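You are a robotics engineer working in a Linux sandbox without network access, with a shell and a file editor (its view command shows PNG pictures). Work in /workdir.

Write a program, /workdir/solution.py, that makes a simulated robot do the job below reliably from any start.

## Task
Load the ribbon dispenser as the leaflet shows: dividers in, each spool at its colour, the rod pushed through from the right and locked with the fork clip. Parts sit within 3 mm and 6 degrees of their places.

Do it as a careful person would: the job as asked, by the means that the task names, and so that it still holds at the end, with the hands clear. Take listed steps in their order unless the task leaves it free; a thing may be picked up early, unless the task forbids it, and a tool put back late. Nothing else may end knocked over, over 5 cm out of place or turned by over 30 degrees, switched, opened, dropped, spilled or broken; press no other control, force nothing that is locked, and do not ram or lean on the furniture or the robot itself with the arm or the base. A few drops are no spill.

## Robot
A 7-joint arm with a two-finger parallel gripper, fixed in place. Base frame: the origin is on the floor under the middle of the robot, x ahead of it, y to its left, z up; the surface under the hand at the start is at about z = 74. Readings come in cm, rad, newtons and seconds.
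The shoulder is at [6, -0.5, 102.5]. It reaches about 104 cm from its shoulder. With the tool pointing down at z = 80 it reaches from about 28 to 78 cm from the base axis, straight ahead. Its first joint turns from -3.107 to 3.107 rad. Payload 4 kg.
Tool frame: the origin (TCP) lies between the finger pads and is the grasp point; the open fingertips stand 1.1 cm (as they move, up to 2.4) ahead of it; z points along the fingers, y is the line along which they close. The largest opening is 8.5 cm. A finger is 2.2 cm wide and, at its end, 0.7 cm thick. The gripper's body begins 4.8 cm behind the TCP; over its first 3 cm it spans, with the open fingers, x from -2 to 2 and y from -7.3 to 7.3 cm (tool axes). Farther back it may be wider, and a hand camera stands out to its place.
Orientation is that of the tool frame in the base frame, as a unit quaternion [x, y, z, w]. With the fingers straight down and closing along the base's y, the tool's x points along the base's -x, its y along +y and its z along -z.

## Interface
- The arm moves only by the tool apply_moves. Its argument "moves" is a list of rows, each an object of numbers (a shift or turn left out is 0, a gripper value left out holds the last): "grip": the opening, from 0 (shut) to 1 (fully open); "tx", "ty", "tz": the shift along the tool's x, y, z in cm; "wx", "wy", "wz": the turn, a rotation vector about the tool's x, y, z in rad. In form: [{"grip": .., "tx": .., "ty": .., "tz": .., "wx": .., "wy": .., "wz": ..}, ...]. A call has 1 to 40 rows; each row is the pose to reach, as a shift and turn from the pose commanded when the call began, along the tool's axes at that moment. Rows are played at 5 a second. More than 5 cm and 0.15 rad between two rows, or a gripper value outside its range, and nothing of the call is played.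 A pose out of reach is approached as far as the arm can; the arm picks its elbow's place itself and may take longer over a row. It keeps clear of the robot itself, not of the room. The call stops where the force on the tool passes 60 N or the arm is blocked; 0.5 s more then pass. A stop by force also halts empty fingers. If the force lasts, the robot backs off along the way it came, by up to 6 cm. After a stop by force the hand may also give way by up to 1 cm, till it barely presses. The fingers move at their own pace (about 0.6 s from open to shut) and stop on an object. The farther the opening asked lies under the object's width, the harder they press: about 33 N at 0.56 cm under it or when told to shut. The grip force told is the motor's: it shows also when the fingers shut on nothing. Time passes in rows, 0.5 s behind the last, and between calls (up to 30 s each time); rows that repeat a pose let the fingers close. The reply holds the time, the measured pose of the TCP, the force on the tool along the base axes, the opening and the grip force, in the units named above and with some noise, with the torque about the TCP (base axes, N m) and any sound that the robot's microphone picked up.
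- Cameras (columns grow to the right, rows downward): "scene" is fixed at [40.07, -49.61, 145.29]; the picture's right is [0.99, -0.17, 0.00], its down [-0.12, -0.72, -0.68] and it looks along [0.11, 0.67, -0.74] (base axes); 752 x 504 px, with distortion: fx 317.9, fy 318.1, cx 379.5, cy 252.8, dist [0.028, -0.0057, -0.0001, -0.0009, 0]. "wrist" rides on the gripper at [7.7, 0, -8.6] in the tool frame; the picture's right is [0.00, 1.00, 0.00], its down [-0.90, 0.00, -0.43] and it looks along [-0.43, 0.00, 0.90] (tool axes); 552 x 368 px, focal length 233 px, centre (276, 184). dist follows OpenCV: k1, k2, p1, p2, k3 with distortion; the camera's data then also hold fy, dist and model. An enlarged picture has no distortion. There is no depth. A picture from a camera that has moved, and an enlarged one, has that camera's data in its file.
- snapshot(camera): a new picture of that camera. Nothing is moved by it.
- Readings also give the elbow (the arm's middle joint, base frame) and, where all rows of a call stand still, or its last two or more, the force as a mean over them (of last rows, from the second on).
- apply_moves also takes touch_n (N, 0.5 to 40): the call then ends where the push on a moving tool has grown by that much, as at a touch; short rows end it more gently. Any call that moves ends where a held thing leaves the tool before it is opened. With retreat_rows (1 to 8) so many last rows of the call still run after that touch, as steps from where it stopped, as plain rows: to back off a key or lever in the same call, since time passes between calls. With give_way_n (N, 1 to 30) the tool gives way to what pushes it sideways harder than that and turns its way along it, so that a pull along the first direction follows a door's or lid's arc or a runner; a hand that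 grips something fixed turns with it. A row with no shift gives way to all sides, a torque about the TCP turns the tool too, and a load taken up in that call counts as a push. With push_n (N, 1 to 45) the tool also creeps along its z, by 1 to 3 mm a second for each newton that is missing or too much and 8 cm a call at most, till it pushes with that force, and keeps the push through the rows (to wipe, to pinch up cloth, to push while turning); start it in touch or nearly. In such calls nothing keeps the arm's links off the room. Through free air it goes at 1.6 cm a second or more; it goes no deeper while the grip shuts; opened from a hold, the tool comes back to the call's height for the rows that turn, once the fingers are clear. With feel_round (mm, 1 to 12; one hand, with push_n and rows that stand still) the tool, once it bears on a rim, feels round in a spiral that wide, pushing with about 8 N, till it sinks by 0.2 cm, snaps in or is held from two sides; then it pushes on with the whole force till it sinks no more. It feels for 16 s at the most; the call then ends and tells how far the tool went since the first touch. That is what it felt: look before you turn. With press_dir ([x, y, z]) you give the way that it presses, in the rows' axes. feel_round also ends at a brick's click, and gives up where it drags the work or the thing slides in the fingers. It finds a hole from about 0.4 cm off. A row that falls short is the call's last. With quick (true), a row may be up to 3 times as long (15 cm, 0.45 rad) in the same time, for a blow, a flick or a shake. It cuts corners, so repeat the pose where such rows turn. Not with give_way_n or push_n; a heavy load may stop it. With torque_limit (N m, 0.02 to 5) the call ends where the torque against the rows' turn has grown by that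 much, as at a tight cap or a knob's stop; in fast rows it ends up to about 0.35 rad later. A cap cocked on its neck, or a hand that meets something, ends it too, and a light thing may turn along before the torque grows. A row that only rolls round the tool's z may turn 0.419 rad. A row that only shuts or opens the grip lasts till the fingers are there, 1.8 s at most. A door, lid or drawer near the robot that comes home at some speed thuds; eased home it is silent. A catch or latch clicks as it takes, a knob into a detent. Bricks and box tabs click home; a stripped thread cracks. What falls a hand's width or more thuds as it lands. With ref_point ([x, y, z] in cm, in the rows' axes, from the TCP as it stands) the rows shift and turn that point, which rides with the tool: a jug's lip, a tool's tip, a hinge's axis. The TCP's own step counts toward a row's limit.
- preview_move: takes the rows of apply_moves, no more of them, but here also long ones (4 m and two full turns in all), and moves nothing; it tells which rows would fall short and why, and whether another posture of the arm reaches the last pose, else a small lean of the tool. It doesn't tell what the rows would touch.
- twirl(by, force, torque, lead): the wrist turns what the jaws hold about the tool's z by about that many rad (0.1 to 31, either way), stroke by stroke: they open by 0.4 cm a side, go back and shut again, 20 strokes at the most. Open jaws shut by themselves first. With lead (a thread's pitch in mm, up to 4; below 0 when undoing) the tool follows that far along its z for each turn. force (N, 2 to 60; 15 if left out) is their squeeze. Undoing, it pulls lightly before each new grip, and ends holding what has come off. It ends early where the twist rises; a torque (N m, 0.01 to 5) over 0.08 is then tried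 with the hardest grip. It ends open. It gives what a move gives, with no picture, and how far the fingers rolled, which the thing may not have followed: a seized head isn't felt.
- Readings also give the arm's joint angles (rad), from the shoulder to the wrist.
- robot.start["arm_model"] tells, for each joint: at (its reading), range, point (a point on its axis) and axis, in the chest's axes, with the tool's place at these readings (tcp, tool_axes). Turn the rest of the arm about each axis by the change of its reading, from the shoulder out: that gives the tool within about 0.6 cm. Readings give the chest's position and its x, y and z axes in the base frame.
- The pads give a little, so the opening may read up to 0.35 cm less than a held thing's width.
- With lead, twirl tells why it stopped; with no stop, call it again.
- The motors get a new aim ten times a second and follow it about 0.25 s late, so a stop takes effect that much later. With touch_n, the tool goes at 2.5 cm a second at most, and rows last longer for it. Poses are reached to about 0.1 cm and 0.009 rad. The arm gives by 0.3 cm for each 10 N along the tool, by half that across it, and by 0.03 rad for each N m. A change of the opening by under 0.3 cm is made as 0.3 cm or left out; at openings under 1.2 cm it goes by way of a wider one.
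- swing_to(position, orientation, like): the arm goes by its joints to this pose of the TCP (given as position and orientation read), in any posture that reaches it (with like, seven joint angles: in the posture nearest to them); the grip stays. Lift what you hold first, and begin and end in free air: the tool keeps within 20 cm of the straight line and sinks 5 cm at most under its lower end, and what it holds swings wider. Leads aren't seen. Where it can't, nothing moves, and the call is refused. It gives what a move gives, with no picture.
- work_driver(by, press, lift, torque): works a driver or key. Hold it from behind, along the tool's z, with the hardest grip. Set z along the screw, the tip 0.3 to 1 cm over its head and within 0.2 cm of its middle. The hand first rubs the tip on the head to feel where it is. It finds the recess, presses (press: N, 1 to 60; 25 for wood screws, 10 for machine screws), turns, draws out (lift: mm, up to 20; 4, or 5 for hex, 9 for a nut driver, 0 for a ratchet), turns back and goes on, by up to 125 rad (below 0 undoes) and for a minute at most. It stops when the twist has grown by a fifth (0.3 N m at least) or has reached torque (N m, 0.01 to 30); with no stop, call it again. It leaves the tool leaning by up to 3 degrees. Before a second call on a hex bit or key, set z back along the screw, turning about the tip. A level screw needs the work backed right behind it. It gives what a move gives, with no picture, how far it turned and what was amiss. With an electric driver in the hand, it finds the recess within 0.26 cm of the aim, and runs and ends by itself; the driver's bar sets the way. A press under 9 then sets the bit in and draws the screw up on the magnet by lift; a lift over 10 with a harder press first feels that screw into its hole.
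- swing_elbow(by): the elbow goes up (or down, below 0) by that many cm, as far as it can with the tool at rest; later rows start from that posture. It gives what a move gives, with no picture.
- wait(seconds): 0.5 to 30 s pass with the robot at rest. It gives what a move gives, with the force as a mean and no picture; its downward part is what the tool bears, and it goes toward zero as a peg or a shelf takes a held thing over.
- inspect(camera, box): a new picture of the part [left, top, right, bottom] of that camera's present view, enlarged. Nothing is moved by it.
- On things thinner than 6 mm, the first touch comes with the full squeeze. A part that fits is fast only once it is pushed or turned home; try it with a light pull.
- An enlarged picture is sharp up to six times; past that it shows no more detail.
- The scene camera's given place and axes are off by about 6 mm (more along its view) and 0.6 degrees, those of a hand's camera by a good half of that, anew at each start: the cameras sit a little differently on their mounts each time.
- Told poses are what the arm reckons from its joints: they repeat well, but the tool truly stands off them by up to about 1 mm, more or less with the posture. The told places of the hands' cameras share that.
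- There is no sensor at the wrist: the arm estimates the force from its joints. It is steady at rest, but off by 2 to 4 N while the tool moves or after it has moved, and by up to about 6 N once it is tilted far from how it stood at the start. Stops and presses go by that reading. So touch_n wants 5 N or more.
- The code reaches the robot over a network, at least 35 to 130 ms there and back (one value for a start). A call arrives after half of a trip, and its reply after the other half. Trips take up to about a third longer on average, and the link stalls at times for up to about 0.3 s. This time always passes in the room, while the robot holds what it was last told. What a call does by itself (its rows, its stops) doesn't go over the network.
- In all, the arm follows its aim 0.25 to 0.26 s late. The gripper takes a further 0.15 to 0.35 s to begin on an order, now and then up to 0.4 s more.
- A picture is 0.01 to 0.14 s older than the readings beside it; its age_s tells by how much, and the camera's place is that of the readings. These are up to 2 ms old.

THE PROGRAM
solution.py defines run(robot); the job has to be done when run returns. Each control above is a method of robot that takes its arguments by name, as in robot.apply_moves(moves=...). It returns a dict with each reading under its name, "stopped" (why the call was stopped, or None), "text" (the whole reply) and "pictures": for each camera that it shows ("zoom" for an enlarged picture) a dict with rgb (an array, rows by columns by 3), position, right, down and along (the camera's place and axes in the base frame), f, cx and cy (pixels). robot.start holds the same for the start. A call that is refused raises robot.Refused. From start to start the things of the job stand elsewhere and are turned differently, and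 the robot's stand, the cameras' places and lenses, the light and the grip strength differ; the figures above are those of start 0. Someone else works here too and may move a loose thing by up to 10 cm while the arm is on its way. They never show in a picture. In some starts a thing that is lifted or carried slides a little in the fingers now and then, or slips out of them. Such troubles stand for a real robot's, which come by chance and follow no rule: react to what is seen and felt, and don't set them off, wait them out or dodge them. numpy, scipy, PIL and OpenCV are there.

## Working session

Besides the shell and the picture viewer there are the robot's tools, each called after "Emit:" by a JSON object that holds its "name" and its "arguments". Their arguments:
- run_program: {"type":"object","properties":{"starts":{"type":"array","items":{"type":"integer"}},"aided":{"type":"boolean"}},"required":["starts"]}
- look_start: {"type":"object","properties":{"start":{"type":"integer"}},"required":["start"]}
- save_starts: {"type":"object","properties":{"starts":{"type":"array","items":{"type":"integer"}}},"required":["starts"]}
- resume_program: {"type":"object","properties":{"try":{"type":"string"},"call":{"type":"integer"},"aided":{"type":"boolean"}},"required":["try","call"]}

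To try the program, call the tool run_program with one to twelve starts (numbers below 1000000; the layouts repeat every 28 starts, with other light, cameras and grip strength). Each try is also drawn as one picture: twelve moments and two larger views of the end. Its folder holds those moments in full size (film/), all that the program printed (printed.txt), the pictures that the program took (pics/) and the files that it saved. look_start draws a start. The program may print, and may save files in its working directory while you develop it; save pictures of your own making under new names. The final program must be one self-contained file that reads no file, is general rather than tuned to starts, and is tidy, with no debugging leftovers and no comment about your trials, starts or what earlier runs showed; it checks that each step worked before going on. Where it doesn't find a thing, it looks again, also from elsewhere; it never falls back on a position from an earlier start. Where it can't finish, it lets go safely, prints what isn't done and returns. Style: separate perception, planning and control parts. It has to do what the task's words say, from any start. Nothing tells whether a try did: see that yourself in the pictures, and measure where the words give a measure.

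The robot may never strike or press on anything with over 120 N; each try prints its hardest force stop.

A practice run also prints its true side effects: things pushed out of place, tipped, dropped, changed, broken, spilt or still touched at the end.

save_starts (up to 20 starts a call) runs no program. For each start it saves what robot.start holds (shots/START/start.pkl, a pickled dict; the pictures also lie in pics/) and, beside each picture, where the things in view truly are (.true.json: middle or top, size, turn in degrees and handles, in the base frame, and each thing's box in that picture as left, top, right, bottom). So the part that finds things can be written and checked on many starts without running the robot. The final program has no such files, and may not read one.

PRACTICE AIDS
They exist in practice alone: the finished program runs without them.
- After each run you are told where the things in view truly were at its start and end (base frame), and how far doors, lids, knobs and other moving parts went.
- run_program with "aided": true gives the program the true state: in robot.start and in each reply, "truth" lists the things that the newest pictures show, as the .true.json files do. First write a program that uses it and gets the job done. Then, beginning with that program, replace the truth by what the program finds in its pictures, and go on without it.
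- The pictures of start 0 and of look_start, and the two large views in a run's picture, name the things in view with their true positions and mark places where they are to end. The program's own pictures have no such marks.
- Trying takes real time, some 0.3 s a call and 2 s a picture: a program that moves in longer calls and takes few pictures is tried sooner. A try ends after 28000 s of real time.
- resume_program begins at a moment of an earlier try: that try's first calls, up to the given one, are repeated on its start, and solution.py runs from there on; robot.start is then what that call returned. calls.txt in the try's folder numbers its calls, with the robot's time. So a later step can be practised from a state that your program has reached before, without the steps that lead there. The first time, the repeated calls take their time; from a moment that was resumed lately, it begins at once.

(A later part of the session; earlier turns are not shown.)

```bash
cd /workdir && cat src/0_head.py src/a_geometry.py src/b_shapes.py src/c_views.py
```

```text
"""Loads a ribbon dispenser: dividers, spools by colour, the rod, and the fork clip that locks it.

Perception fits models of the things to pictures of the hand's camera, planning
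chooses grasps and places among them, and control moves the arm with a light
touch and checks each step.
"""

import re
from dataclasses import dataclass, replace
from functools import cached_property, lru_cache
from itertools import chain, cycle, product

import cv2
import numpy as np
from scipy import ndimage
from scipy.optimize import linear_sum_assignment
from scipy.spatial.transform import Rotation
# --------------------------------------------------------------------------
# Geometry: poses are 4 x 4 matrices, lengths are in cm
# --------------------------------------------------------------------------

EX, EY, EZ = np.eye(3)


def unit(v):
    v = np.asarray(v, float)
    return v / np.maximum(np.linalg.norm(v, axis=-1, keepdims=True), 1e-12)


def pose(R=None, t=(0, 0, 0)):
    T = np.eye(4)
    if R is not None:
        T[:3, :3] = R
    T[:3, 3] = t
    return T


def shift(x=0.0, y=0.0, z=0.0):
    return pose(None, (x, y, z))


def turn(axis, degrees):
    return pose(Rotation.from_rotvec(np.radians(degrees) * unit(axis)).as_matrix())


def nudge(v):
    """The pose of a shift (first three numbers) and a rotation vector."""
    return pose(Rotation.from_rotvec(v[3:]).as_matrix(), v[:3])


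def difference(T):
    """The inverse of nudge."""
    return np.r_[T[:3, 3], Rotation.from_matrix(T[:3, :3]).as_rotvec()]


def inv(T):
    return pose(T[:3, :3].T, -T[:3, :3].T @ T[:3, 3])


def place(T, points):
    return np.asarray(points, float) @ T[:3, :3].T + T[:3, 3]


def moved(T, by):
    """The pose shifted along the base axes."""
    return pose(T[:3, :3], T[:3, 3] + by)


def raised(T, by):
    return moved(T, by * EZ)


def angle_between(a, b):
    return float(np.degrees(np.arccos(np.clip(unit(a) @ unit(b), -1, 1))))


def heading(v):
    return float(np.degrees(np.arctan2(v[1], v[0])))


class Solid:
    """A convex solid spanned by two rings of corners, painted in one tone."""

    def __init__(self, lower, upper, tone, rounded=False):
        lower, upper = np.asarray(lower, float), np.asarray(upper, float)
        self.tone = tone
        self.corners = np.vstack([lower, upper])
        self.middle = self.corners.mean(0)
        self.radius = np.linalg.norm(self.corners - self.middle, axis=1).max()
        n = len(lower)
        nxt, prv = np.roll(np.arange(n), -1), np.roll(np.arange(n), 1)
        cap = unit(np.cross(lower[1] - lower[0], lower[2] - lower[1]))
        sides = unit(np.cross(lower[nxt] - lower, upper - lower))
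        normals = np.vstack([sides, cap, cap])
        anchors = np.vstack([lower, lower[0], upper[0]])
        normals *= np.sign(np.sum(normals * (anchors - self.middle), 1))[:, None]
        self.normals, self.offsets = normals, np.sum(normals * anchors, 1)
        self.edges = []
        for i in range(n):
            self.edges += [(lower[i], lower[nxt[i]], normals[i], normals[n], True),
                           (upper[i], upper[nxt[i]], normals[i], normals[n + 1], True),
                           (lower[i], upper[i], normals[i], normals[prv[i]], not rounded)]
        self.faces = [np.array([lower[i], lower[nxt[i]], upper[nxt[i]], upper[i]])
                      for i in range(n)] + [lower, upper]

    def depth(self, points):
        """How far the points lie outside (below 0: inside)."""
        return (points @ self.normals.T - self.offsets).max(1)

    def blocks(self, points, eye):
        """Which of the points does the solid hide from the eye?"""
        hidden = np.zeros(len(points), bool)
        ray = eye - points
        near = np.linalg.norm(np.cross(unit(ray), self.middle - points), axis=1) < self.radius
        if near.any():
            gap = self.offsets - points[near] @ self.normals.T
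            rate = ray[near] @ self.normals.T
            t = gap / np.where(np.abs(rate) < 1e-9, 1e-9, rate)
            enter = np.where(rate < -1e-9, t, 0.0).max(1)
            leave = np.where(rate >= -1e-9, t, 1.0).min(1)
            hidden[near] = enter < leave
        return hidden


def _lift(outline, axis, at):
    return np.insert(np.asarray(outline, float), axis, at, axis=1)


def prism(outline, axis, lo, hi, tone):
    return Solid(_lift(outline, axis, lo), _lift(outline, axis, hi), tone)


def box(x0, x1, y0, y1, z0, z1, tone):
    return prism([(x0, y0), (x1, y0), (x1, y1), (x0, y1)], 2, z0, z1, tone)


def circle(radius, centre=(0, 0), n=32):
    a = 2 * np.pi * (np.arange(n) + 0.5) / n
    return np.asarray(centre) + radius * np.c_[np.cos(a), np.sin(a)]


def cone(axis, lo, hi, r_lo, r_hi, tone, n=32):
    return Solid(_lift(circle(r_lo, n=n), axis, lo), _lift(circle(r_hi, n=n), axis, hi),
                 tone, rounded=True)


def ring(axis, at, facing, centre, radius):
    """A circle drawn on a face: the edge of a dot or of a hole."""
    points = _lift(circle(radius, centre, 16), axis, at)
    normal = np.eye(3)[axis] * facing
    return [(a, b, normal, normal, True) for a, b in zip(points, np.roll(points, -1, 0))]


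def mirrored(outline):
    """An outline completed by its mirror image in the first coordinate."""
    return list(outline) + [(-a, b) for a, b in reversed(outline)]


class Shape:
    """Solids and drawn lines, with points spread along their edges and faces."""

    def __init__(self, solids, lines=(), step=0.25):
        self.solids = solids
        self.corners = np.vstack([s.corners for s in solids])
        self.low, self.high = self.corners.min(0), self.corners.max(0)
        self.middle = (self.low + self.high) / 2
        self.radius = np.linalg.norm(self.corners - self.middle, axis=1).max()
        self._sample_edges(lines, step)
        self._sample_faces(max(2 * step, 0.4))
        self.cloud = np.vstack([self.point[self.convex], self.skin])

    def _sample_edges(self, lines, step):
        rows = []
        groups = [(s.edges, s.tone) for s in self.solids] + [(lines, "line")]
        for edges, tone in groups:
            for a, b, n1, n2, sharp in edges:
                length = np.linalg.norm(b - a)
                count = int(round(length / step)) or int(length > 0.3 * step)
                rows += [(a + (b - a) * (k + 0.5) / count, (b - a) / length, n1, n2, sharp, tone)
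                         for k in range(count)]
        point, along, n1, n2, sharp, tone = (np.array(c) for c in zip(*rows))
        plus, minus = unit(n1 + n2), unit(n1 - n2)
        outer, left, right = (self.depth(point + 0.02 * d) < 0 for d in (plus, minus, -minus))
        drawn = tone == "line"
        convex = ~outer & ~left & ~right
        concave = sharp & outer & (left != right)
        keep = convex | concave | drawn
        away = np.where(concave[:, None], np.where(left[:, None], -minus, minus), plus)
        self.point, self.along, self.n1, self.n2 = point[keep], along[keep], n1[keep], n2[keep]
        self.sharp, self.tone, self.away = sharp[keep], tone[keep], away[keep]
        self.convex = (convex & ~drawn)[keep]

    def _sample_faces(self, step):
        rng = np.random.default_rng(0)
        points, normals, tones = [], [], []
        for solid in self.solids:
            for face, normal in zip(solid.faces, solid.normals):
                for b, c in zip(face[1:-1], face[2:]):
                    area = np.linalg.norm(np.cross(b - face[0], c - face[0])) / 2
                    weights = rng.dirichlet([1, 1, 1], int(area / step ** 2 + rng.random()))
                    points += list(weights @ np.array([face[0], b, c]))
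                    normals += [normal] * len(weights)
                    tones += [solid.tone] * len(weights)
        points, normals = np.array(points), np.array(normals)
        keep = self.depth(points + 0.02 * normals) > 0
        self.skin, self.skin_normal, self.skin_tone = points[keep], normals[keep], np.array(tones)[keep]

    def depth(self, points):
        return np.min([s.depth(points) for s in self.solids], axis=0)

    def nearest(self, points, limit):
        """About how near the nearest of the points comes, if that is under the limit."""
        points = points[np.all((points > self.low - limit) & (points < self.high + limit), axis=1)]
        return min(self.depth(points).min(), limit) if len(points) else limit

    def blocks(self, points, eye):
        return np.any([s.blocks(points, eye) for s in self.solids], axis=0)


# --------------------------------------------------------------------------
# The things of the job and the hand, as shapes
#
# Every shape has z up and y along the rod's line. The dispenser's origin is
# on the table under its middle dot, and its y points from the end that takes
# the rod (the leaflet's right) to the end with the guide for the clip.
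# --------------------------------------------------------------------------

TABLE_Z = 74.0
COLOURS = ("red", "yellow", "green", "blue", "pink")
PITCH = 2.85
FLOOR_Z, HOLE_Z, WALL_TOP, GUIDE_TOP, SIDE_TOP = 1.46, 4.03, 5.84, 4.03, 2.96
WALL_IN, WALL_OUT, GUIDE_IN = 6.93, 7.72, 8.28
BAY_Y = [PITCH * k for k in (2, 1, 0, -1, -2)]
SLOT_Y = [PITCH * k for k in (1.5, 0.5, -0.5, -1.5)]
FLOOR_DOTS, FRONT_DOTS = [(0, FLOOR_Z + 0.05)], [(-4.0, 0.95), (-3.46, 2.18)]  # x and z
RACK_Y = [4.5 * k for k in (-2, -1, 0, 1, 2)]
REST_FLOOR, RACK_TOP, ROD_REST_Z = 0.59, 1.76, 2.45
DIVIDER_TOP, SPOOL_SEAT_Z, SPOOL_REST_Z = 5.4, 3.98, 3.05
SPOOL_RADIUS, SPOOL_HALF = 2.48, 1.115
KNOB_RADIUS, KNOB_LENGTH, ROD_LENGTH = 1.18, 2.52, 17.68
CLIP_HEAD, CLIP_BLADE, CLIP_Y = 1.61, 4.72, 7.97


def dispenser_shape():
    wall = mirrored([(3.41, FLOOR_Z), (3.41, SIDE_TOP), (1.4, WALL_TOP)])
    block = mirrored([(1.18, FLOOR_Z), (1.18, 2.66), (1.11, SIDE_TOP)])
    solids = [box(-4.53, 4.53, -9.9, 10.4, 0.3, 0.9, "dark"),
              box(-3.41, 3.41, -WALL_OUT, 9.01, 0.9, FLOOR_Z, "white")]
    lines = []
    for s in (-1, 1):
        solids += [prism(wall, 1, s * WALL_IN, s * WALL_OUT, "white"),
                   box(s * 3.01, s * 3.41, -WALL_IN, WALL_IN, FLOOR_Z, SIDE_TOP, "white"),
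                   box(s * 0.88, s * 2.1, GUIDE_IN, 8.675, FLOOR_Z, GUIDE_TOP, "white"),
                   box(s * 1.56, s * 2.1, WALL_OUT, GUIDE_IN, FLOOR_Z, GUIDE_TOP - 0.1, "white")]
        solids += [prism([(y + a, b) for a, b in block], 0, s * 2.61, s * 3.01, "white")
                   for y in BAY_Y]
        lines += ring(1, s * WALL_OUT, s, (0, HOLE_Z), 0.585)
        lines += ring(1, s * WALL_IN, -s, (0, HOLE_Z), 0.585)
    for y in BAY_Y:
        lines += ring(2, FLOOR_Z + 0.02, 1, (0, y), 0.745)
        lines += ring(2, 0.92, 1, (-4.0, y), 0.475)
        lines += ring(0, -3.43, -1, (y, 2.18), 0.575)
    return Shape(solids, lines, step=0.3)


def divider_shape():
    foot = mirrored([(2.7, 0), (2.925, 0.25), (2.925, 1.46), (1.19, 3.37)])
    solids = [prism(foot, 1, -0.185, 0.185, "black"),
              box(-1.19, 1.19, -0.185, 0.185, 3.37, DIVIDER_TOP, "black")]
    lines = [e for s in (-1, 1) for e in ring(1, s * 0.185, s, (0, 2.56), 0.675)]
    return Shape(solids, lines, step=0.12)


def spool_shape(colour):
    solids = [cone(1, -0.94, 0.94, 2.37, 2.37, colour)]
    lines = []
    for s in (-1, 1):
        solids.append(cone(1, s * 0.94, s * SPOOL_HALF, SPOOL_RADIUS, SPOOL_RADIUS, "mixed"))
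        for radius in (0.64, 1.11, 1.9):
            lines += ring(1, s * SPOOL_HALF, s, (0, 0), radius)
    shape = Shape(solids, lines, step=0.25)
    on_label = np.abs(np.hypot(shape.skin[:, 0], shape.skin[:, 2]) - 1.5) < 0.3
    shape.skin_tone[on_label] = colour
    return shape


def rod_shape():
    knob = [(-KNOB_LENGTH, 1.03), (-2.37, KNOB_RADIUS), (-0.15, KNOB_RADIUS), (0, 1.03)]
    shaft = [(0, 0.5), (15.02, 0.5), (15.49, 0.285), (16.28, 0.285)]
    point = [(16.28, 0.5), (16.6, 0.5), (ROD_LENGTH, 0.13)]
    return Shape([cone(1, a, b, ra, rb, tone, n=20)
                  for profile, tone in ((knob, "black"), (shaft, "metal"), (point, "metal"))
                  for (a, ra), (b, rb) in zip(profile, profile[1:])], step=0.18)


def clip_shape():
    prong = [(0.37, -1.845), (1.48, -1.845), (1.48, -4.44), (1.29, -CLIP_BLADE),
             (0.65, -CLIP_BLADE), (0.37, -4.23)]
    solids = [box(-1.48, 1.48, -0.58, 0.58, 0, CLIP_HEAD, "orange"),
              box(-1.48, 1.48, -0.21, 0.21, -1.845, 0, "orange")]
    solids += [prism([(s * a, b) for a, b in prong], 1, -0.21, 0.21, "orange") for s in (-1, 1)]
    return Shape(solids, step=0.15)


def rack_shape():
    ends = [-11.2] + [y + s * 0.31 for y in RACK_Y for s in (-1, 1)] + [11.2]
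    return Shape([box(-3.59, 3.59, -11.2, 11.2, 0, REST_FLOOR, "grey")]
                 + [box(-2.49, 2.49, a, b, REST_FLOOR, RACK_TOP, "grey")
                    for a, b in zip(ends[::2], ends[1::2])], step=0.4)


def spool_rest_shape():
    return Shape([box(-2.58, 2.58, -13.5, 13.5, 0, REST_FLOOR, "grey")]
                 + [box(s * 1.84, s * 2.58, -13.5, 13.5, REST_FLOOR, 1.18, "grey")
                    for s in (-1, 1)], step=0.4)


def rod_rest_shape():
    solids = [box(-1.99, 1.99, -6.75, 6.75, 0, REST_FLOOR, "grey")]
    for s in (-1, 1):
        solids.append(box(-0.65, 0.65, s * 5.55, s * 6.75, REST_FLOOR, ROD_REST_Z - 0.45, "grey"))
        solids += [box(t * 0.65, t * 1.99, s * 5.55, s * 6.75, REST_FLOOR, 2.78, "grey") for t in (-1, 1)]
    return Shape(solids, step=0.4)


def finger_reach(width):
    """How far the fingertips stand ahead of the TCP at this opening."""
    return float(np.sqrt(5.75 ** 2 - (width / 2 - 0.57) ** 2)) - 3.33


def link(a, b, half_thickness, half_width):
    along = unit(np.subtract(b, a)) * half_thickness
    across = np.array([-along[1], along[0]])
    a, b = a - along, b + along
    return prism([a + across, b + across, b - across, a - across], 0, -half_width, half_width, "hand")


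def finger_solids(width):
    tip, h = finger_reach(width), width / 2
    solids = []
    for s in (-1, 1):
        back = [(s * (h + a), tip - b) for a, b in ((0.65, 0.6), (1.2, 1.0), (1.4, 3.75), (0.65, 3.75))]
        knuckle, elbow = (s * (h + 0.75), tip - 4.45), (s * (h + 2.55), tip - 5.0)
        solids += [box(-1.09, 1.09, s * h, s * (h + 0.65), tip - 3.75, tip, "hand"), prism(back, 0, -0.8, 0.8, "hand"),
                   link((s * 1.32, -7.75), knuckle, 0.6, 1.95), link(knuckle, elbow, 0.65, 1.35),
                   link(elbow, (s * (5.6 + h / 7), -6.3 - h / 2), 0.7, 1.35),
                   prism(mirrored([(1.1, 0), (1.75, s * 1.2), (1.75, s * 3)]), 2, -7, -5, "hand")]
    return solids + [box(-3.4, 3.4, -3.8, 3.8, -10, -6.8, "hand")]


@lru_cache(maxsize=None)
def _hand_shapes(width):
    body = [cone(2, -13, -8.2, 4.2, 3.8, "hand", n=12), cone(2, -31, -13, 4.8, 4.7, "hand", n=12),
            box(3.0, 9.7, -1.8, 1.8, -12.2, -8.2, "hand"), box(-7.3, -3.0, -1.8, 1.8, -13, -8, "hand"),
            box(3.0, 7.5, -4.7, 4.7, -16.5, -13.5, "hand")]
    return Shape(finger_solids(width), step=0.3), Shape(body, step=1.0)


def fingers_shape(width):
    return _hand_shapes(round(min(max(width, 0.0), 8.5), 1))[0]


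def hand_body_shape():
    return _hand_shapes(8.5)[1]


def on_table(T):
    return raised(T, TABLE_Z - T[2, 3])


def clearance(shape, T, placed, limit=1.0):
    """About how far a placed shape keeps from the table and from the others, up to a limit."""
    points = place(T, shape.cloud)
    gaps = [points[:, 2].min() - TABLE_Z, limit]
    for other, U in placed:
        if np.linalg.norm(place(T, shape.middle) - place(U, other.middle)) < shape.radius + other.radius + limit:
            gaps += [other.nearest(place(inv(U), points), limit),
                     shape.nearest(place(inv(T) @ U, other.cloud), limit)]
    return float(min(gaps))


def overlaps(shape, T, placed):
    """Does a placed shape take up much of the room of one of the others?"""
    core = place(T, shape.skin - 0.17 * shape.skin_normal)
    return any(np.mean(other.depth(place(inv(U), core)) < 0.05) > 0.3 for other, U in placed)


DISPENSER, DIVIDER, ROD, CLIP = dispenser_shape(), divider_shape(), rod_shape(), clip_shape()
RACK, SPOOL_REST, ROD_REST = rack_shape(), spool_rest_shape(), rod_rest_shape()
SPOOLS = {colour: spool_shape(colour) for colour in COLOURS}


# --------------------------------------------------------------------------
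# Perception, part 1: pictures of the hand's camera and the tones in them
# --------------------------------------------------------------------------

CAMERA_MOUNT = pose(np.array([[0, 1, 0], [-0.9023, 0, -0.4311], [-0.4311, 0, 0.9023]]).T,
                    (7.7, 0, -8.6))
WOOD_RGB = np.array([190, 150, 95]) / 255
# tone: (hue from, hue to, saturation from, saturation to), under a light that shows WOOD_RGB
CHROMA = {"red": (-9, 10, 0.5, 2), "orange": (11, 38, 0.48, 2), "yellow": (41, 66, 0.54, 2),
          "green": (85, 165, 0.3, 2), "blue": (195, 250, 0.4, 2), "pink": (-50, -3, 0.2, 0.6),
          "wood": (22, 52, 0.31, 0.68)}
VAGUE_TONES = ("mixed", "metal")


def ramp(x, zero, one):
    return np.clip((x - zero) / (one - zero), 0, 1)


def wood_gains(rgb):
    """Channel gains that give the table, which fills most of the picture, its usual colour."""
    pixels = cv2.blur(rgb[:220], (5, 5)).reshape(-1, 3) / 255
    red, green, blue = pixels.T
    woody = (red > 0.25) & (blue < 0.85 * red) & (blue > 0.2 * red) & (green > 1.08 * blue)
    if woody.mean() < 0.1:
        return np.ones(3)
    unclipped = woody & (red <= max(0.93, np.percentile(red[woody], 10)))
    gains = np.median(WOOD_RGB / WOOD_RGB[1] * green[unclipped, None] / pixels[unclipped], axis=0)
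    return gains * WOOD_RGB[1] / np.median(green[woody])


def edge_directions(image, faint):
    """Two layers that tell the direction of the edge at each pixel, whichever side is brighter."""
    gx, gy = (np.atleast_3d(cv2.Sobel(image, cv2.CV_32F, k, 1 - k, scale=1 / 8)) for k in (1, 0))
    xx, yy, xy = (gx * gx).sum(2), (gy * gy).sum(2), (gx * gy).sum(2)
    return np.dstack([xx - yy, 2 * xy]) / (xx + yy + faint ** 2)[..., None]


class View:
    """One picture, with the places of the camera and of the hand when it was taken."""

    def __init__(self, image, focal, centre, tool, width, mount):
        self.image, self.focal, self.centre = image, focal, np.asarray(centre, float)
        self.tool, self.width, self.camera = tool, width, tool @ mount
        self.size = np.array(image.shape[1::-1])
        self._tones = {}

    @property
    def eye(self):
        return self.camera[:3, 3]

    @property
    def hand(self):
        return fingers_shape(self.width), self.tool

    def project(self, points):
        p = place(inv(self.camera), points)
        return self.centre + self.focal * p[..., :2] / np.maximum(p[..., 2:], 0.1)

    def shows(self, pixels, border=3):
        return np.all((pixels > border) & (pixels < self.size - 1 - border), axis=-1)

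    def at_height(self, pixel, z):
        """The point at height z that is seen in this pixel."""
        ray = self.camera[:3, :3] @ np.r_[(pixel - self.centre) / self.focal, 1]
        return self.eye + ray * (z - self.eye[2]) / min(ray[2], -0.05)

    def pixels_per_cm(self, point):
        return self.focal / max(place(inv(self.camera), point)[2], 1.0)

    def reduced(self, factor):
        if factor > 0.9:
            return self
        image = cv2.resize(self.image, None, fx=factor, fy=factor, interpolation=cv2.INTER_AREA)
        return View(image, self.focal * factor, (self.centre + 0.5) * factor - 0.5,
                    self.tool, self.width, inv(self.tool) @ self.camera)

    @cached_property
    def shades(self):
        """The picture on a scale on which edges count alike in light and in shade."""
        return np.sqrt(cv2.GaussianBlur(self.image, (0, 0), 0.7) + 0.02)

    @cached_property
    def hsv(self):
        return cv2.split(cv2.cvtColor(cv2.GaussianBlur(self.image, (0, 0), 0.7), cv2.COLOR_RGB2HSV))

    @cached_property
    def grain(self):
        return edge_directions(self.shades, 0.025)

    def tone(self, name):
        """How much each pixel looks like this tone, from 0 to 1."""
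        if name not in self._tones:
            self._tones[name] = self._likeness(name).astype(np.float32)
        return self._tones[name]

    def _likeness(self, name):
        hue, saturation, value = self.hsv
        if name in CHROMA:
            first, last, least, most = CHROMA[name]
            off = np.abs((hue - (first + last) / 2 + 180) % 360 - 180) - (last - first) / 2
            like = (ramp(off, 2.5, -2.5) * ramp(saturation, least - 0.05, least + 0.05)
                    * ramp(saturation, most + 0.05, most - 0.05) * ramp(value, 0.1, 0.2))
            if name == "orange":  # redder and richer than wood, which itself grows so in the shade
                warmth = (saturation - 0.5) / 0.1 + (35 - hue) / 4
                return like * ramp(warmth - 3 * ramp(value, 0.72, 0.5), 0.9, 1.7)
            return like * (1 - self.tone("orange")) if name == "wood" else like
        plain = ramp(saturation * ramp(value, 0.05, 0.3), 0.42, 0.3)
        if name == "black":
            return plain * ramp(value, 0.52, 0.34)
        if name in ("grey", "dark"):
            return ramp(saturation, 0.32, 0.22) * ramp(value, 0.1, 0.2) * ramp(value, 0.95, 0.8)
        if name == "white":
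            return ramp(saturation, 0.38, 0.28) * ramp(value, 0.45, 0.65)
        return 1 - self.tone("wood")

    def paint(self, shape, T, canvas=None, origin=(0, 0), value=lambda solid: 1):
        """Draw a placed shape's solids, the far ones first."""
        canvas = np.zeros(self.image.shape[:2], np.uint8) if canvas is None else canvas
        eye = place(inv(T), self.eye)
        for solid in sorted(shape.solids, key=lambda s: -abs(s.middle[2] - eye[2])):
            pixels = np.clip(self.project(place(T, solid.corners)) - origin, -2000, 2000)
            hull = cv2.convexHull(np.round(pixels * 8).astype(np.int32))
            cv2.fillConvexPoly(canvas, hull, value(solid), shift=3)
        return canvas

    def sample(self, layer, pixels):
        pixels = pixels.astype(np.float32)
        return cv2.remap(layer, pixels[..., 0], pixels[..., 1], cv2.INTER_LINEAR,
                         borderMode=cv2.BORDER_REPLICATE)

    def unhidden(self, points, hiders):
        """Which of the points lie in the picture, clear of the hand and the placed shapes?"""
        seen = self.shows(self.project(points))
        for shape, T in [self.hand, *hiders]:
            if seen.any():
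                back = inv(T)
                seen[seen] = ~shape.blocks(place(back, points[seen]), place(back, self.eye))
        return seen
```

```bash
cd /workdir && cat src/d_fit.py src/e_find.py
```

```text
# --------------------------------------------------------------------------
# Perception, part 2: fitting a shape's edges to pictures
# --------------------------------------------------------------------------

class Trace:
    """The visible edges of a placed shape in one view, and the steps of shade across them."""

    def __init__(self, view, shape, T, hiders, most=500):
        self.view = view
        towards = place(inv(T), view.eye) - shape.point
        first, second = (np.sum(n * towards, 1) > 0 for n in (shape.n1, shape.n2))
        outline = (first != second) & shape.convex
        drawn = np.where(shape.sharp, first | second | (~shape.convex & (shape.tone != "line")), outline)
        index = np.flatnonzero(drawn & view.shows(view.project(place(T, shape.point))))
        index = index[np.random.default_rng(0).permutation(len(index))[:2 * most]]
        lifted = place(T, shape.point[index] + 0.04 * shape.away[index])
        index = index[view.unhidden(lifted, [(shape, T), *hiders])][:most]
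        self.points, self.outline, self.tone = place(T, shape.point[index]), outline[index], shape.tone[index]
        self.pixels = view.project(self.points)
        along, away = (view.project(place(T, shape.point[index] + 0.01 * d[index])) - self.pixels
                       for d in (shape.along, shape.away))
        self.normal = unit(along)[:, ::-1] * (1, -1)
        self.normal[np.sum(self.normal * away, 1) < 0] *= -1

    def __len__(self):
        return len(self.points)

    def slopes(self, frame):
        """Pixels that each edge moves for a small shift and turn of the shape in this frame."""
        R = self.view.camera[:3, :3]
        p = (self.points - self.view.eye) @ R
        pull = np.c_[self.normal, -np.sum(self.normal * p[:, :2], 1) / p[:, 2]]
        pull = (pull * self.view.focal / p[:, 2:]) @ R.T @ frame[:3, :3]
        return np.c_[pull, np.cross(place(inv(frame), self.points), pull)]

    def steps(self, reach, count):
        """Offsets and strengths of the clearest steps within reach pixels of each edge."""
        offsets = np.arange(-reach - 3, reach + 4)
        line = self.pixels[:, None] + offsets[:, None] * self.normal[:, None]
        aside = self.normal[:, None, ::-1] * (1, -1)
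        shades = sum(self.view.sample(self.view.shades, line + k * aside) for k in (-2, 0, 2)) / 3
        rise = np.linalg.norm(shades[:, 2:] - shades[:, :-2], axis=2)[:, 1:-1]
        before, middle, after = rise[:, :-2], rise[:, 1:-1], rise[:, 2:]
        peak = (middle > before) & (middle >= after) & self.view.shows(line[:, 3:-3], 1)
        where = offsets[3:-3] + (after - before) / np.maximum(4 * middle - 2 * (before + after), 1e-6) * peak
        strength = peak * middle ** 2 / (middle ** 2 + 0.05 ** 2)
        for tone in set(self.tone[self.outline]) - set(VAGUE_TONES):
            rows = self.outline & (self.tone == tone)
            likeness = self.view.sample(self.view.tone(tone), line[rows])
            strength[rows] *= (0.4 + 0.6 * likeness[:, :-6]) * (1 - 0.25 * likeness[:, 6:])
        best = np.argsort(-strength, axis=1)[:, :count]
        return np.take_along_axis(where, best, 1), np.take_along_axis(strength, best, 1)


def search_steps(slopes, where, strength, reach):
    """The motion, within -1 to 1 on each axis, that lays most edges on steps."""
    rng = np.random.default_rng(0)
    grid, rows = np.arange(-reach, reach + 0.5, 0.5), np.arange(len(slopes))
    size = np.sqrt(np.mean(slopes ** 2, axis=0))
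    trials = rng.uniform(-1, 1, (2500, len(size))) * rng.uniform(0.3, 1, (2500, 1)) ** 0.5
    for blur in np.geomspace(max(reach / 8, 1.5), 1.0, 5):
        table = np.max(strength[..., None] * np.exp(-0.5 * ((grid - where[..., None]) / blur) ** 2), axis=1)
        columns = np.clip(np.round((trials @ slopes.T + reach) * 2), 0, len(grid) - 1).astype(int)
        score = table[rows, columns].mean(1) * (1 - 0.04 * np.sum(trials ** 2, 1))
        leaders = trials[np.argsort(-score)[:40]]
        scatter = np.minimum(0.8 * blur / np.maximum(size, 1e-6), 0.25)
        trials = np.clip(np.repeat(leaders, 25, 0) + rng.normal(size=(1000, len(size))) * scatter, -1, 1)
        trials[::25] = leaders
    return leaders[0] * (size > 0)


def settle_steps(slopes, where, strength, so_far):
    """A robust least squares motion onto the nearest steps, held back by what was known."""
    motion, rows = np.zeros(slopes.shape[1]), np.arange(len(slopes))
    for blur in (2.0, 1.5, 1.2, 1.0, 0.8, 0.8):
        pull = strength * np.exp(-0.5 * ((where - (slopes @ motion)[:, None]) / blur) ** 2)
        best = pull.argmax(1)
        weighted = slopes * pull[rows, best, None] / 4
        motion = np.linalg.solve(weighted.T @ slopes + np.eye(len(motion)),
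                                 weighted.T @ where[rows, best] - so_far)
    return motion


def leeway(x, y, z, about_x, about_y, about_z):
    """How far a pose may be off along (cm) and about (degrees) the axes of a frame."""
    return np.r_[x, y, z, np.radians([about_x, about_y, about_z])]


@dataclass
class Fit:
    pose: np.ndarray
    edges: float = 0.0
    tones: float = 0.0
    seen: float = 0.0

    @property
    def quality(self):
        return self.edges * self.tones


def judge(shape, T, views, hiders=()):
    """How well do the outline and the tones of a placed shape agree with the views?"""
    hits, likeness, areas, whole = [], [], [], 1e-6
    for view in views:
        trace = Trace(view, shape, T, hiders)
        if trace.outline.any():
            where, strength = trace.steps(4, 3)
            blur = max(1.2, 0.04 * view.pixels_per_cm(T[:3, 3]))
            hits += list(np.max(strength * np.exp(-0.5 * (where / blur) ** 2), axis=1)[trace.outline])
        eye = place(inv(T), view.eye)
        area = np.sum(unit(eye - shape.skin) * shape.skin_normal, 1)
        lifted = shape.skin + 0.03 * shape.skin_normal
        front = (area > 0) & ~np.isin(shape.skin_tone, VAGUE_TONES)
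        front[front] = ~shape.blocks(lifted[front], eye)
        whole += area[front].sum()
        front[front] = view.unhidden(place(T, lifted[front]), hiders)
        for tone in set(shape.skin_tone[front]):
            rows = front & (shape.skin_tone == tone)
            likeness += list(view.sample(view.tone(tone), view.project(place(T, shape.skin[rows]))[None])[0])
            areas += list(area[rows])
    if len(hits) < 8 or len(areas) < 3:
        return Fit(T)
    return Fit(T, float(np.mean(hits)), float(np.average(likeness, weights=areas)), sum(areas) / whole)


def fit_shape(shape, T, views, slack, hiders=(), frame=None):
    """Move a placed shape onto its edges in the views, within a slack about its middle or a frame."""
    frame = T @ shift(*shape.middle) if frame is None else frame
    local, so_far = inv(frame) @ T, np.zeros(6)
    for share in (1.0, 0.3, 0, 0):
        traces = [t for t in (Trace(v, shape, frame @ local, hiders, 250 if share else 500)
                              for v in views) if len(t)]
        if sum(map(len, traces)) < 12:
            return Fit(T)
        slopes = np.vstack([t.slopes(frame) for t in traces]) * slack
        reach = int(np.clip(share * np.percentile(np.linalg.norm(slopes, axis=1), 90) + 3, 5, 70))
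        where, strength = map(np.vstack, zip(*(t.steps(reach, 7) for t in traces)))
        if share:
            motion = share * search_steps(share * slopes, where, strength, reach)
        else:
            motion = settle_steps(slopes, where, strength, so_far)
        frame, so_far = frame @ nudge(motion * slack), so_far + motion
    return judge(shape, frame @ local, views, hiders)


def calibrate_mount(mount, dispenser, views, hiders):
    """The camera's true place on the hand and the dispenser's pose, from views with the hand turned apart."""
    slack = np.r_[leeway(0.3, 0.3, 0.5, 0.5, 0.5, 0.5), leeway(0.5, 0.5, 0, 0.15, 0.15, 2)]
    so_far, dispenser = np.zeros(12), on_table(dispenser)
    for reach in (20, 6, 5, 5, 5):
        parts = []
        for view in views:
            view.camera = view.tool @ mount
            trace = Trace(view, DISPENSER, dispenser, hiders)
            slopes = np.c_[-trace.slopes(view.camera), trace.slopes(dispenser)] * slack
            parts.append((slopes, *trace.steps(reach, 7)))
        slopes, where, strength = map(np.vstack, zip(*parts))
        if reach > 10:
            motion = search_steps(slopes, where, strength, reach)
        else:
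            motion = settle_steps(slopes, where, strength, so_far)
        so_far += motion
        mount, dispenser = mount @ nudge((motion * slack)[:6]), dispenser @ nudge((motion * slack)[6:])
    return mount, dispenser


# --------------------------------------------------------------------------
# Perception, part 3: finding things
# --------------------------------------------------------------------------

ON_TABLE = leeway(0.8, 0.8, 0.05, 0, 0, 5)
NEAR_BY = leeway(0.5, 0.5, 0.1, 0, 0, 2)
END_ON = leeway(0.4, 0.1, 0.3, 0, 0, 1.5)  # for the dispenser seen along its length
FREE = leeway(0.7, 0.7, 0.7, 12, 12, 12)
SLACK_IN_HAND = {"divider": leeway(0.15, 0.1, 0.15, 0, 1, 0), "spool": leeway(0.6, 0.08, 0.8, 0, 10, 3),
                 "rod": leeway(0.5, 0.08, 0.6, 0.7, 7, 1.5), "clip": leeway(0.6, 0.08, 0.6, 2, 10, 2)}
ASKEW = leeway(0.4, 0.1, 0.4, 10, 10, 8)
SLACK_IN_SEAT = {"divider": leeway(0.1, 0.15, 0.5, 6, 3, 2), "spool": leeway(0.1, 0.15, 0.5, 5, 0, 3),
                 "rod": leeway(0.04, 0.6, 0.04, 0.2, 0, 0.2), "clip": leeway(0.06, 0.06, 0.8, 1, 1, 1)}
LEAST_EDGES = 0.33  # the share of its outline that a fixture has to show
LEAST_EDGES_AND_TONES = {"divider": (0.35, 0.6), "spool": (0.4, 0.3), "rod": (0.35, 0.7), "clip": (0.38, 0.1)}
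FINEST_SCALE = 36  # pixels per cm


def is_convincing(part, fit, strictness=1.0):
    edges, tones = LEAST_EDGES_AND_TONES[part.kind]
    return fit.edges > strictness * edges and fit.tones > tones


def grounded(shape, fit, views, hiders):
    """The fit of a part that lies on the table, whose height is known better than the views tell it."""
    height = place(fit.pose, shape.corners)[:, 2].min() - TABLE_Z
    if height > 0.25:
        return fit
    T = raised(fit.pose, -height)
    return fit_shape(shape, T, views, leeway(0.3, 0.3, 0, 0, 0, 2), hiders, shift(*place(T, shape.middle)))


def slack_of(part, along, degrees):
    """The leeway of a part, which has none about the axis of a round one."""
    swing = degrees * min(4 / part.shape.radius, 1)
    return leeway(along, along, along, swing, 0 if part.kind in ("spool", "rod") else degrees, swing)


def surround(thing, margin):
    """The corners of a box round a thing."""
    return place(thing.pose, list(product(*zip(thing.shape.low - margin, thing.shape.high + margin))))


def facing_like(T, earlier):
    """A pose or its half turn, whichever lies nearer to an earlier one."""
    return T if earlier is None or T[:3, 0] @ earlier[:3, 0] > 0 else T @ turn(EZ, 180)


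def cover(view, placed, margin=0.0, tone=None):
    """The pixels of the hand and of the placed shapes, or of what in them may pass for a tone."""
    def may_pass(solid):
        return int(tone is None or solid.tone in (tone, "print") or (solid.tone, tone) == ("dark", "black"))

    canvas = view.paint(*view.hand)
    canvas = cv2.dilate(canvas, np.ones((3, 3), np.uint8), iterations=int(view.focal / 80))
    things = np.zeros_like(canvas)
    for shape, T in placed:
        things |= view.paint(shape, T, value=may_pass)
    grow = int(margin * view.focal / max(view.eye[2] - TABLE_Z, 5))
    return (canvas | cv2.dilate(things, np.ones((2 * grow + 1, 2 * grow + 1), np.uint8))) > 0


def blobs(view, tone, explained, least_width):
    """Middles and areas (cm2 at table height) of the unexplained patches of a tone."""
    scale = view.focal / max(view.eye[2] - TABLE_Z, 5)
    mask = ((view.tone(tone) > 0.5) & ~explained).astype(np.uint8)
    disc = cv2.getStructuringElement(cv2.MORPH_ELLIPSE, (max(int(least_width * scale), 2),) * 2)
    mask = cv2.morphologyEx(mask, cv2.MORPH_OPEN, disc)
    _, labels = cv2.connectedComponents(cv2.dilate(mask, np.ones((int(scale) | 1,) * 2, np.uint8)))
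    found = []
    for label in range(1, labels.max() + 1):
        rows, columns = np.nonzero((labels == label) & (mask > 0))
        found.append((np.array([columns.mean(), rows.mean()]), len(rows) / scale ** 2))
    return found


def sightings(views, tone, explained, least_width):
    """Points in the room, with areas, where the views show patches of a tone."""
    found = []
    layers = [cv2.blur(v.tone(tone) * ~hidden, (5, 5)) for v, hidden in zip(views, explained)]
    for view, hidden in zip(views, explained):
        for pixel, area in blobs(view, tone, hidden, least_width):
            points = np.array([view.at_height(pixel, TABLE_Z + h) for h in np.arange(0.3, 9, 0.3)])
            votes = 0.3 * np.exp(-(points[:, 2] - TABLE_Z) / 4)
            for other, layer in zip(views, layers):
                if other is not view:
                    votes += other.sample(layer, other.project(points)[None])[0]
            weights = np.maximum(votes - 0.8 * votes.max(), 0)
            found.append((np.average(points, axis=0, weights=weights), area))
    found.sort(key=lambda sighting: -sighting[1])
    return [s for k, s in enumerate(found)
            if all(np.linalg.norm((s[0] - t[0])[:2]) > 3 for t in found[:k])]


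class Matcher:
    """Slides the outline of a shape over one view, near a point of the room."""

    def __init__(self, view, tone, near, around, hidden, pixels_per_cm):
        self.view = view = view.reduced(pixels_per_cm / view.pixels_per_cm(near))
        self.tone, self.scale = tone, view.pixels_per_cm(near)
        self.around = int(around * self.scale)
        layers = np.dstack([view.tone(tone) - 0.4, view.grain])
        layers[cv2.resize(hidden.astype(np.uint8), tuple(view.size), interpolation=cv2.INTER_NEAREST) > 0] = 0
        self.border = self.around + int(25 * self.scale)
        self.layers = np.pad(layers, [(self.border,) * 2] * 2 + [(0, 0)])

    def best(self, shape, T):
        """The score of the best slide, and the pixel where it puts the shape's middle."""
        ring = max(int(0.7 * self.scale), 2)
        pixels = self.view.project(place(T, shape.corners))
        first, last = np.floor(pixels.min(0)).astype(int) - ring - 1, np.ceil(pixels.max(0)).astype(int) + ring + 2
        (left, top), (right, bottom) = first + self.border - self.around, last + self.border + self.around
        if min(left, top) < 0 or right > self.layers.shape[1] or bottom > self.layers.shape[0]:
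            return -1.0, pixels.mean(0)
        canvas = self.view.paint(shape, T, np.zeros((last - first)[::-1], np.uint8), first,
                                 lambda solid: 1 if solid.tone == "metal" else 2)
        inside = (canvas == 2).astype(np.uint8)
        outside = (cv2.dilate(inside, np.ones((2 * ring + 1,) * 2, np.uint8)) > 0) & (canvas == 0)
        outline = edge_directions(cv2.GaussianBlur((canvas > 0).astype(np.float32), (0, 0), 0.7), 0.2)
        pattern = np.dstack([inside / max(inside.sum(), 1) - 0.7 * outside / max(outside.sum(), 1),
                             outline / np.linalg.norm(outline, axis=2).sum()])
        scores = cv2.matchTemplate(self.layers[top:bottom, left:right], pattern.astype(np.float32), cv2.TM_CCORR)
        _, score, _, corner = cv2.minMaxLoc(scores)
        return score, self.view.project(place(T, shape.middle)) + corner - self.around


def find_fixture(shape, views, placed, on_bench):
    """Where a thing of this shape stands on the table, among the patches that are not yet explained."""
    guesses = []
    for view in views:
        hidden = cover(view, placed, 0.3)
        for pixel, area in blobs(view, "mixed", hidden, 1.0):
            near = view.at_height(pixel, TABLE_Z + 1)
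            if area > 15 and on_bench(near):
                matcher = Matcher(view, "mixed", near, min(3 + area / 25, 16), hidden, 3.0)
                for yaw in range(0, 180, 5):
                    T = shift(near[0], near[1], TABLE_Z) @ turn(EZ, yaw)
                    middle = place(T, shape.middle)
                    score, pixel = matcher.best(shape, T)
                    guesses.append((score, moved(T, matcher.view.at_height(pixel, middle[2]) - middle)))
    guesses = [T for _, T in sorted(guesses, key=lambda guess: -guess[0]) if on_bench(T[:3, 3])]
    fits = [fit_shape(shape, T, views, ON_TABLE, placed) for T in distinct(shape, guesses, 4, 1.5)]
    return max(fits, key=lambda fit: fit.edges * min(fit.seen, 0.5), default=Fit(None))


def gap_between(shape, T, U):
    """How far the corners of a shape in one pose lie from those in the other."""
    corners = shape.corners[::max(len(shape.corners) // 80, 1)]
    return np.linalg.norm(place(T, corners)[:, None] - place(U, shape.corners), axis=2).min(1).max()


def distinct(shape, poses, count, apart):
    kept = []
    for T in poses:
        if all(gap_between(shape, T, U) > apart for U in kept):
            kept.append(T)
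            if len(kept) == count:
                break
    return kept


def crossing(views, pixels, fallback):
    """The point nearest to the rays through these pixels."""
    A, b = 1e-3 * np.eye(3), 1e-3 * fallback
    for view, pixel in zip(views, pixels):
        ray = unit(view.at_height(pixel, TABLE_Z) - view.eye)
        across = np.eye(3) - np.outer(ray, ray)
        A, b = A + across, b + across @ view.eye
    return np.linalg.solve(A, b)


def find_loose(shape, tone, attitudes, views, near, placed):
    """The pose of a part that lies in any of the attitudes with its patch of tone near a point."""
    twins = [(other, U) for other, U in placed if other is shape]
    matchers = [Matcher(view, tone, near, 2.5, cover(view, twins), 5.0) for view in views]
    patch = np.mean([solid.middle for solid in shape.solids if solid.tone != "metal"], axis=0)
    guesses = []
    for R in attitudes:
        T = moved(R, near - place(R, patch))
        scores, pixels = zip(*(matcher.best(shape, T) for matcher in matchers))
        middle = place(T, shape.middle)
        middle_seen = crossing([matcher.view for matcher in matchers], pixels, middle)
        miss = max(np.linalg.norm(m.view.project(middle_seen) - p) / m.scale for m, p in zip(matchers, pixels))
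        guesses.append((np.mean(scores) - 0.3 * miss, moved(T, middle_seen - middle)))
    guesses = [T for _, T in sorted(guesses, key=lambda guess: -guess[0])]
    slack = FREE * np.r_[1, 1, 1, [min(4 / shape.radius, 1)] * 3]
    fits = [fit_shape(shape, T, views, slack, placed) for T in distinct(shape, guesses, 6, 0.9)]
    best = max(fits, key=lambda fit: fit.quality * min(fit.seen, 0.6) - overlaps(shape, fit.pose, placed)
               + min(clearance(shape, fit.pose, placed) + 0.3, 0))
    return best_free(shape, [best, fit_shape(shape, best.pose, views, slack / 2, placed)], placed)


def best_free(shape, fits, placed):
    """The best of the fits that are not a second sight of something known."""
    return max((fit for fit in fits if not overlaps(shape, fit.pose, placed)),
               key=lambda fit: fit.quality, default=Fit(None))


def find_seated(part, seats, views, placed):
    """The pose of a part that sits in one of the seats."""
    def likeness(T):
        points = place(T, part.shape.skin[part.shape.skin_tone == part.tone])
        return np.prod([view.sample(view.tone(part.tone), view.project(points)[None]).mean() for view in views])

    likely = [T for T in sorted(seats, key=likeness, reverse=True)[:4] if likeness(T) > 0.05]
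    return best_free(part.shape, [fit_shape(part.shape, T, views, slack_of(part, 0.6, 6), placed) for T in likely], placed)


def tip_shown(view, T):
    """How well a view shows the groove near the rod's tip, and the sides that lead up to it."""
    trace = Trace(view, ROD, T, (), 2000)
    along, crosswise = place(inv(T), trace.points)[:, 1], np.abs(trace.normal[:, 1]) > 0.4
    groove, sides = crosswise & (along > ROD_LENGTH - 2.7), ~crosswise & (along > ROD_LENGTH - 6.5)
    if groove.sum() < 5 or not sides.any():
        return 0.0
    where, strength = trace.steps(4, 3)
    hits = np.max(strength * np.exp(-0.5 * (where / 1.3) ** 2), axis=1)
    return hits[groove].mean() * np.sqrt(hits[sides].mean() + 0.1)


def fit_held_rod(T, views, pivot):
    """The rod's even sides do not tell how it has swung between the pads, so its tip is sought."""
    for swings in (np.arange(-12, 12, 0.25), np.arange(-2, 2, 0.125)):
        poses = [pivot @ turn(EY, swing) @ turn(EZ, aside) @ inv(pivot) @ T
                 for swing in swings for aside in (-0.3, 0, 0.3)]
        T = max(poses, key=lambda U: sum(tip_shown(view, U) for view in views))
        fit = fit_shape(ROD, T, views, leeway(0.2, 0.05, 0.2, 0.4, 0.6, 0.6), frame=pivot)
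        T = fit.pose
    return fit if max(tip_shown(view, T) for view in views) > 0.2 else Fit(T)


def dot_votes(views, dispenser, rows):
    """For each bay and colour, how well the bay's dots in these rows show that colour."""
    votes = np.zeros((len(BAY_Y), len(COLOURS)))
    for view, (x, z) in product(views, rows):
        points = place(dispenser, [(x, y, z) for y in BAY_Y])
        seen = view.unhidden(points, [(DISPENSER, dispenser)])
        for k, colour in enumerate(COLOURS):
            votes[:, k] += seen * view.sample(view.tone(colour), view.project(points)[None])[0]
    return votes


def dots_shown(views, dispenser):
    """How well the views show dots on what this pose makes the dispenser's front."""
    return dot_votes(views, dispenser, FRONT_DOTS).sum()


def bay_colours(views, dispenser):
    """The colour of each bay, or None if its dots do not tell."""
    votes = dot_votes(views, dispenser, FRONT_DOTS + FLOOR_DOTS)
    bays, colours = linear_sum_assignment(-votes)
    return [COLOURS[k] for k in colours] if np.sum(votes[bays, colours] > 1) >= len(bays) - 1 else None


def find_backdrop(view):
    """The leaflet at the back, as a slab that leans away from the long line where the table's wood ends."""
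    _, labels = cv2.connectedComponents((view.tone("wood") > 0.5).astype(np.uint8))
    table = labels == 1 + np.bincount(labels.ravel(), minlength=2)[1:].argmax()
    feet = np.array([view.at_height(np.array([column, row]), TABLE_Z)
                     for column, row in enumerate(table.argmax(0)) if row > 0]).reshape(-1, 3)
    for x in np.arange(60, 95, 0.5):
        line = feet[np.abs(feet[:, 0] - x) < 1]
        if len(set(np.round(line[:, 1]))) > 30:
            foot = np.median(line[:, 0])
            ends = feet[np.abs(feet[:, 0] - foot) < 1.5, 1]
            side = np.array([(-0.5, 0), (20, 0), (20, 32), (15, 32)]) + (foot, TABLE_Z)
            return Shape([prism(side, 1, ends.min() - 1, ends.max() + 1, "print")], step=2.0)
    return None


def bare_table(views, on_bench):
    """The points of the table, a cm apart, that one of the views shows as plain wood."""
    points = np.array([p for p in product(range(25, 90), range(-60, 61), [TABLE_Z]) if on_bench(p)])
    return points[np.any([view.unhidden(points, [])
                          & (view.sample(view.tone("wood"), view.project(points)[None])[0] > 0.5)
                          for view in views], axis=0)]


def facing(normal, spin):
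    """A pose whose y is the normal, spun about it."""
    y = unit(normal)
    x = unit(np.cross(y, EZ)) if abs(y[2]) < 0.999 else EX
    return pose(np.c_[x, y, np.cross(x, y)]) @ turn(EY, spin)


def directions(elevation, count, sweep=360):
    e, a = np.radians(elevation), np.radians(np.arange(count) * sweep / count)
    return list(np.c_[np.cos(e) * np.cos(a), np.cos(e) * np.sin(a), np.full(count, np.sin(e))])


def attitudes(kind):
    """The ways a part may lie: first those on a level top, then those leaning on something."""
    if kind == "rod":
        return [[facing(d, 0) for e in slopes for d in directions(e, 90)]
                for slopes in ((-3,), (-26, -18, -10, -3, 5, 13, 21, 29))]
    edgeways = directions(0, 12, 180)
    leaning = directions(70, 8) + directions(50, 12) + directions(25, 14)
    if kind == "spool":
        return [[facing(d, 0) for d in [EZ] + edgeways + leaning]]
    return [[facing(EZ, spin) for spin in range(0, 360, 10)],
            [facing(d, spin) for d in [EZ] + edgeways + leaning for spin in range(0, 360, 20)]]
```

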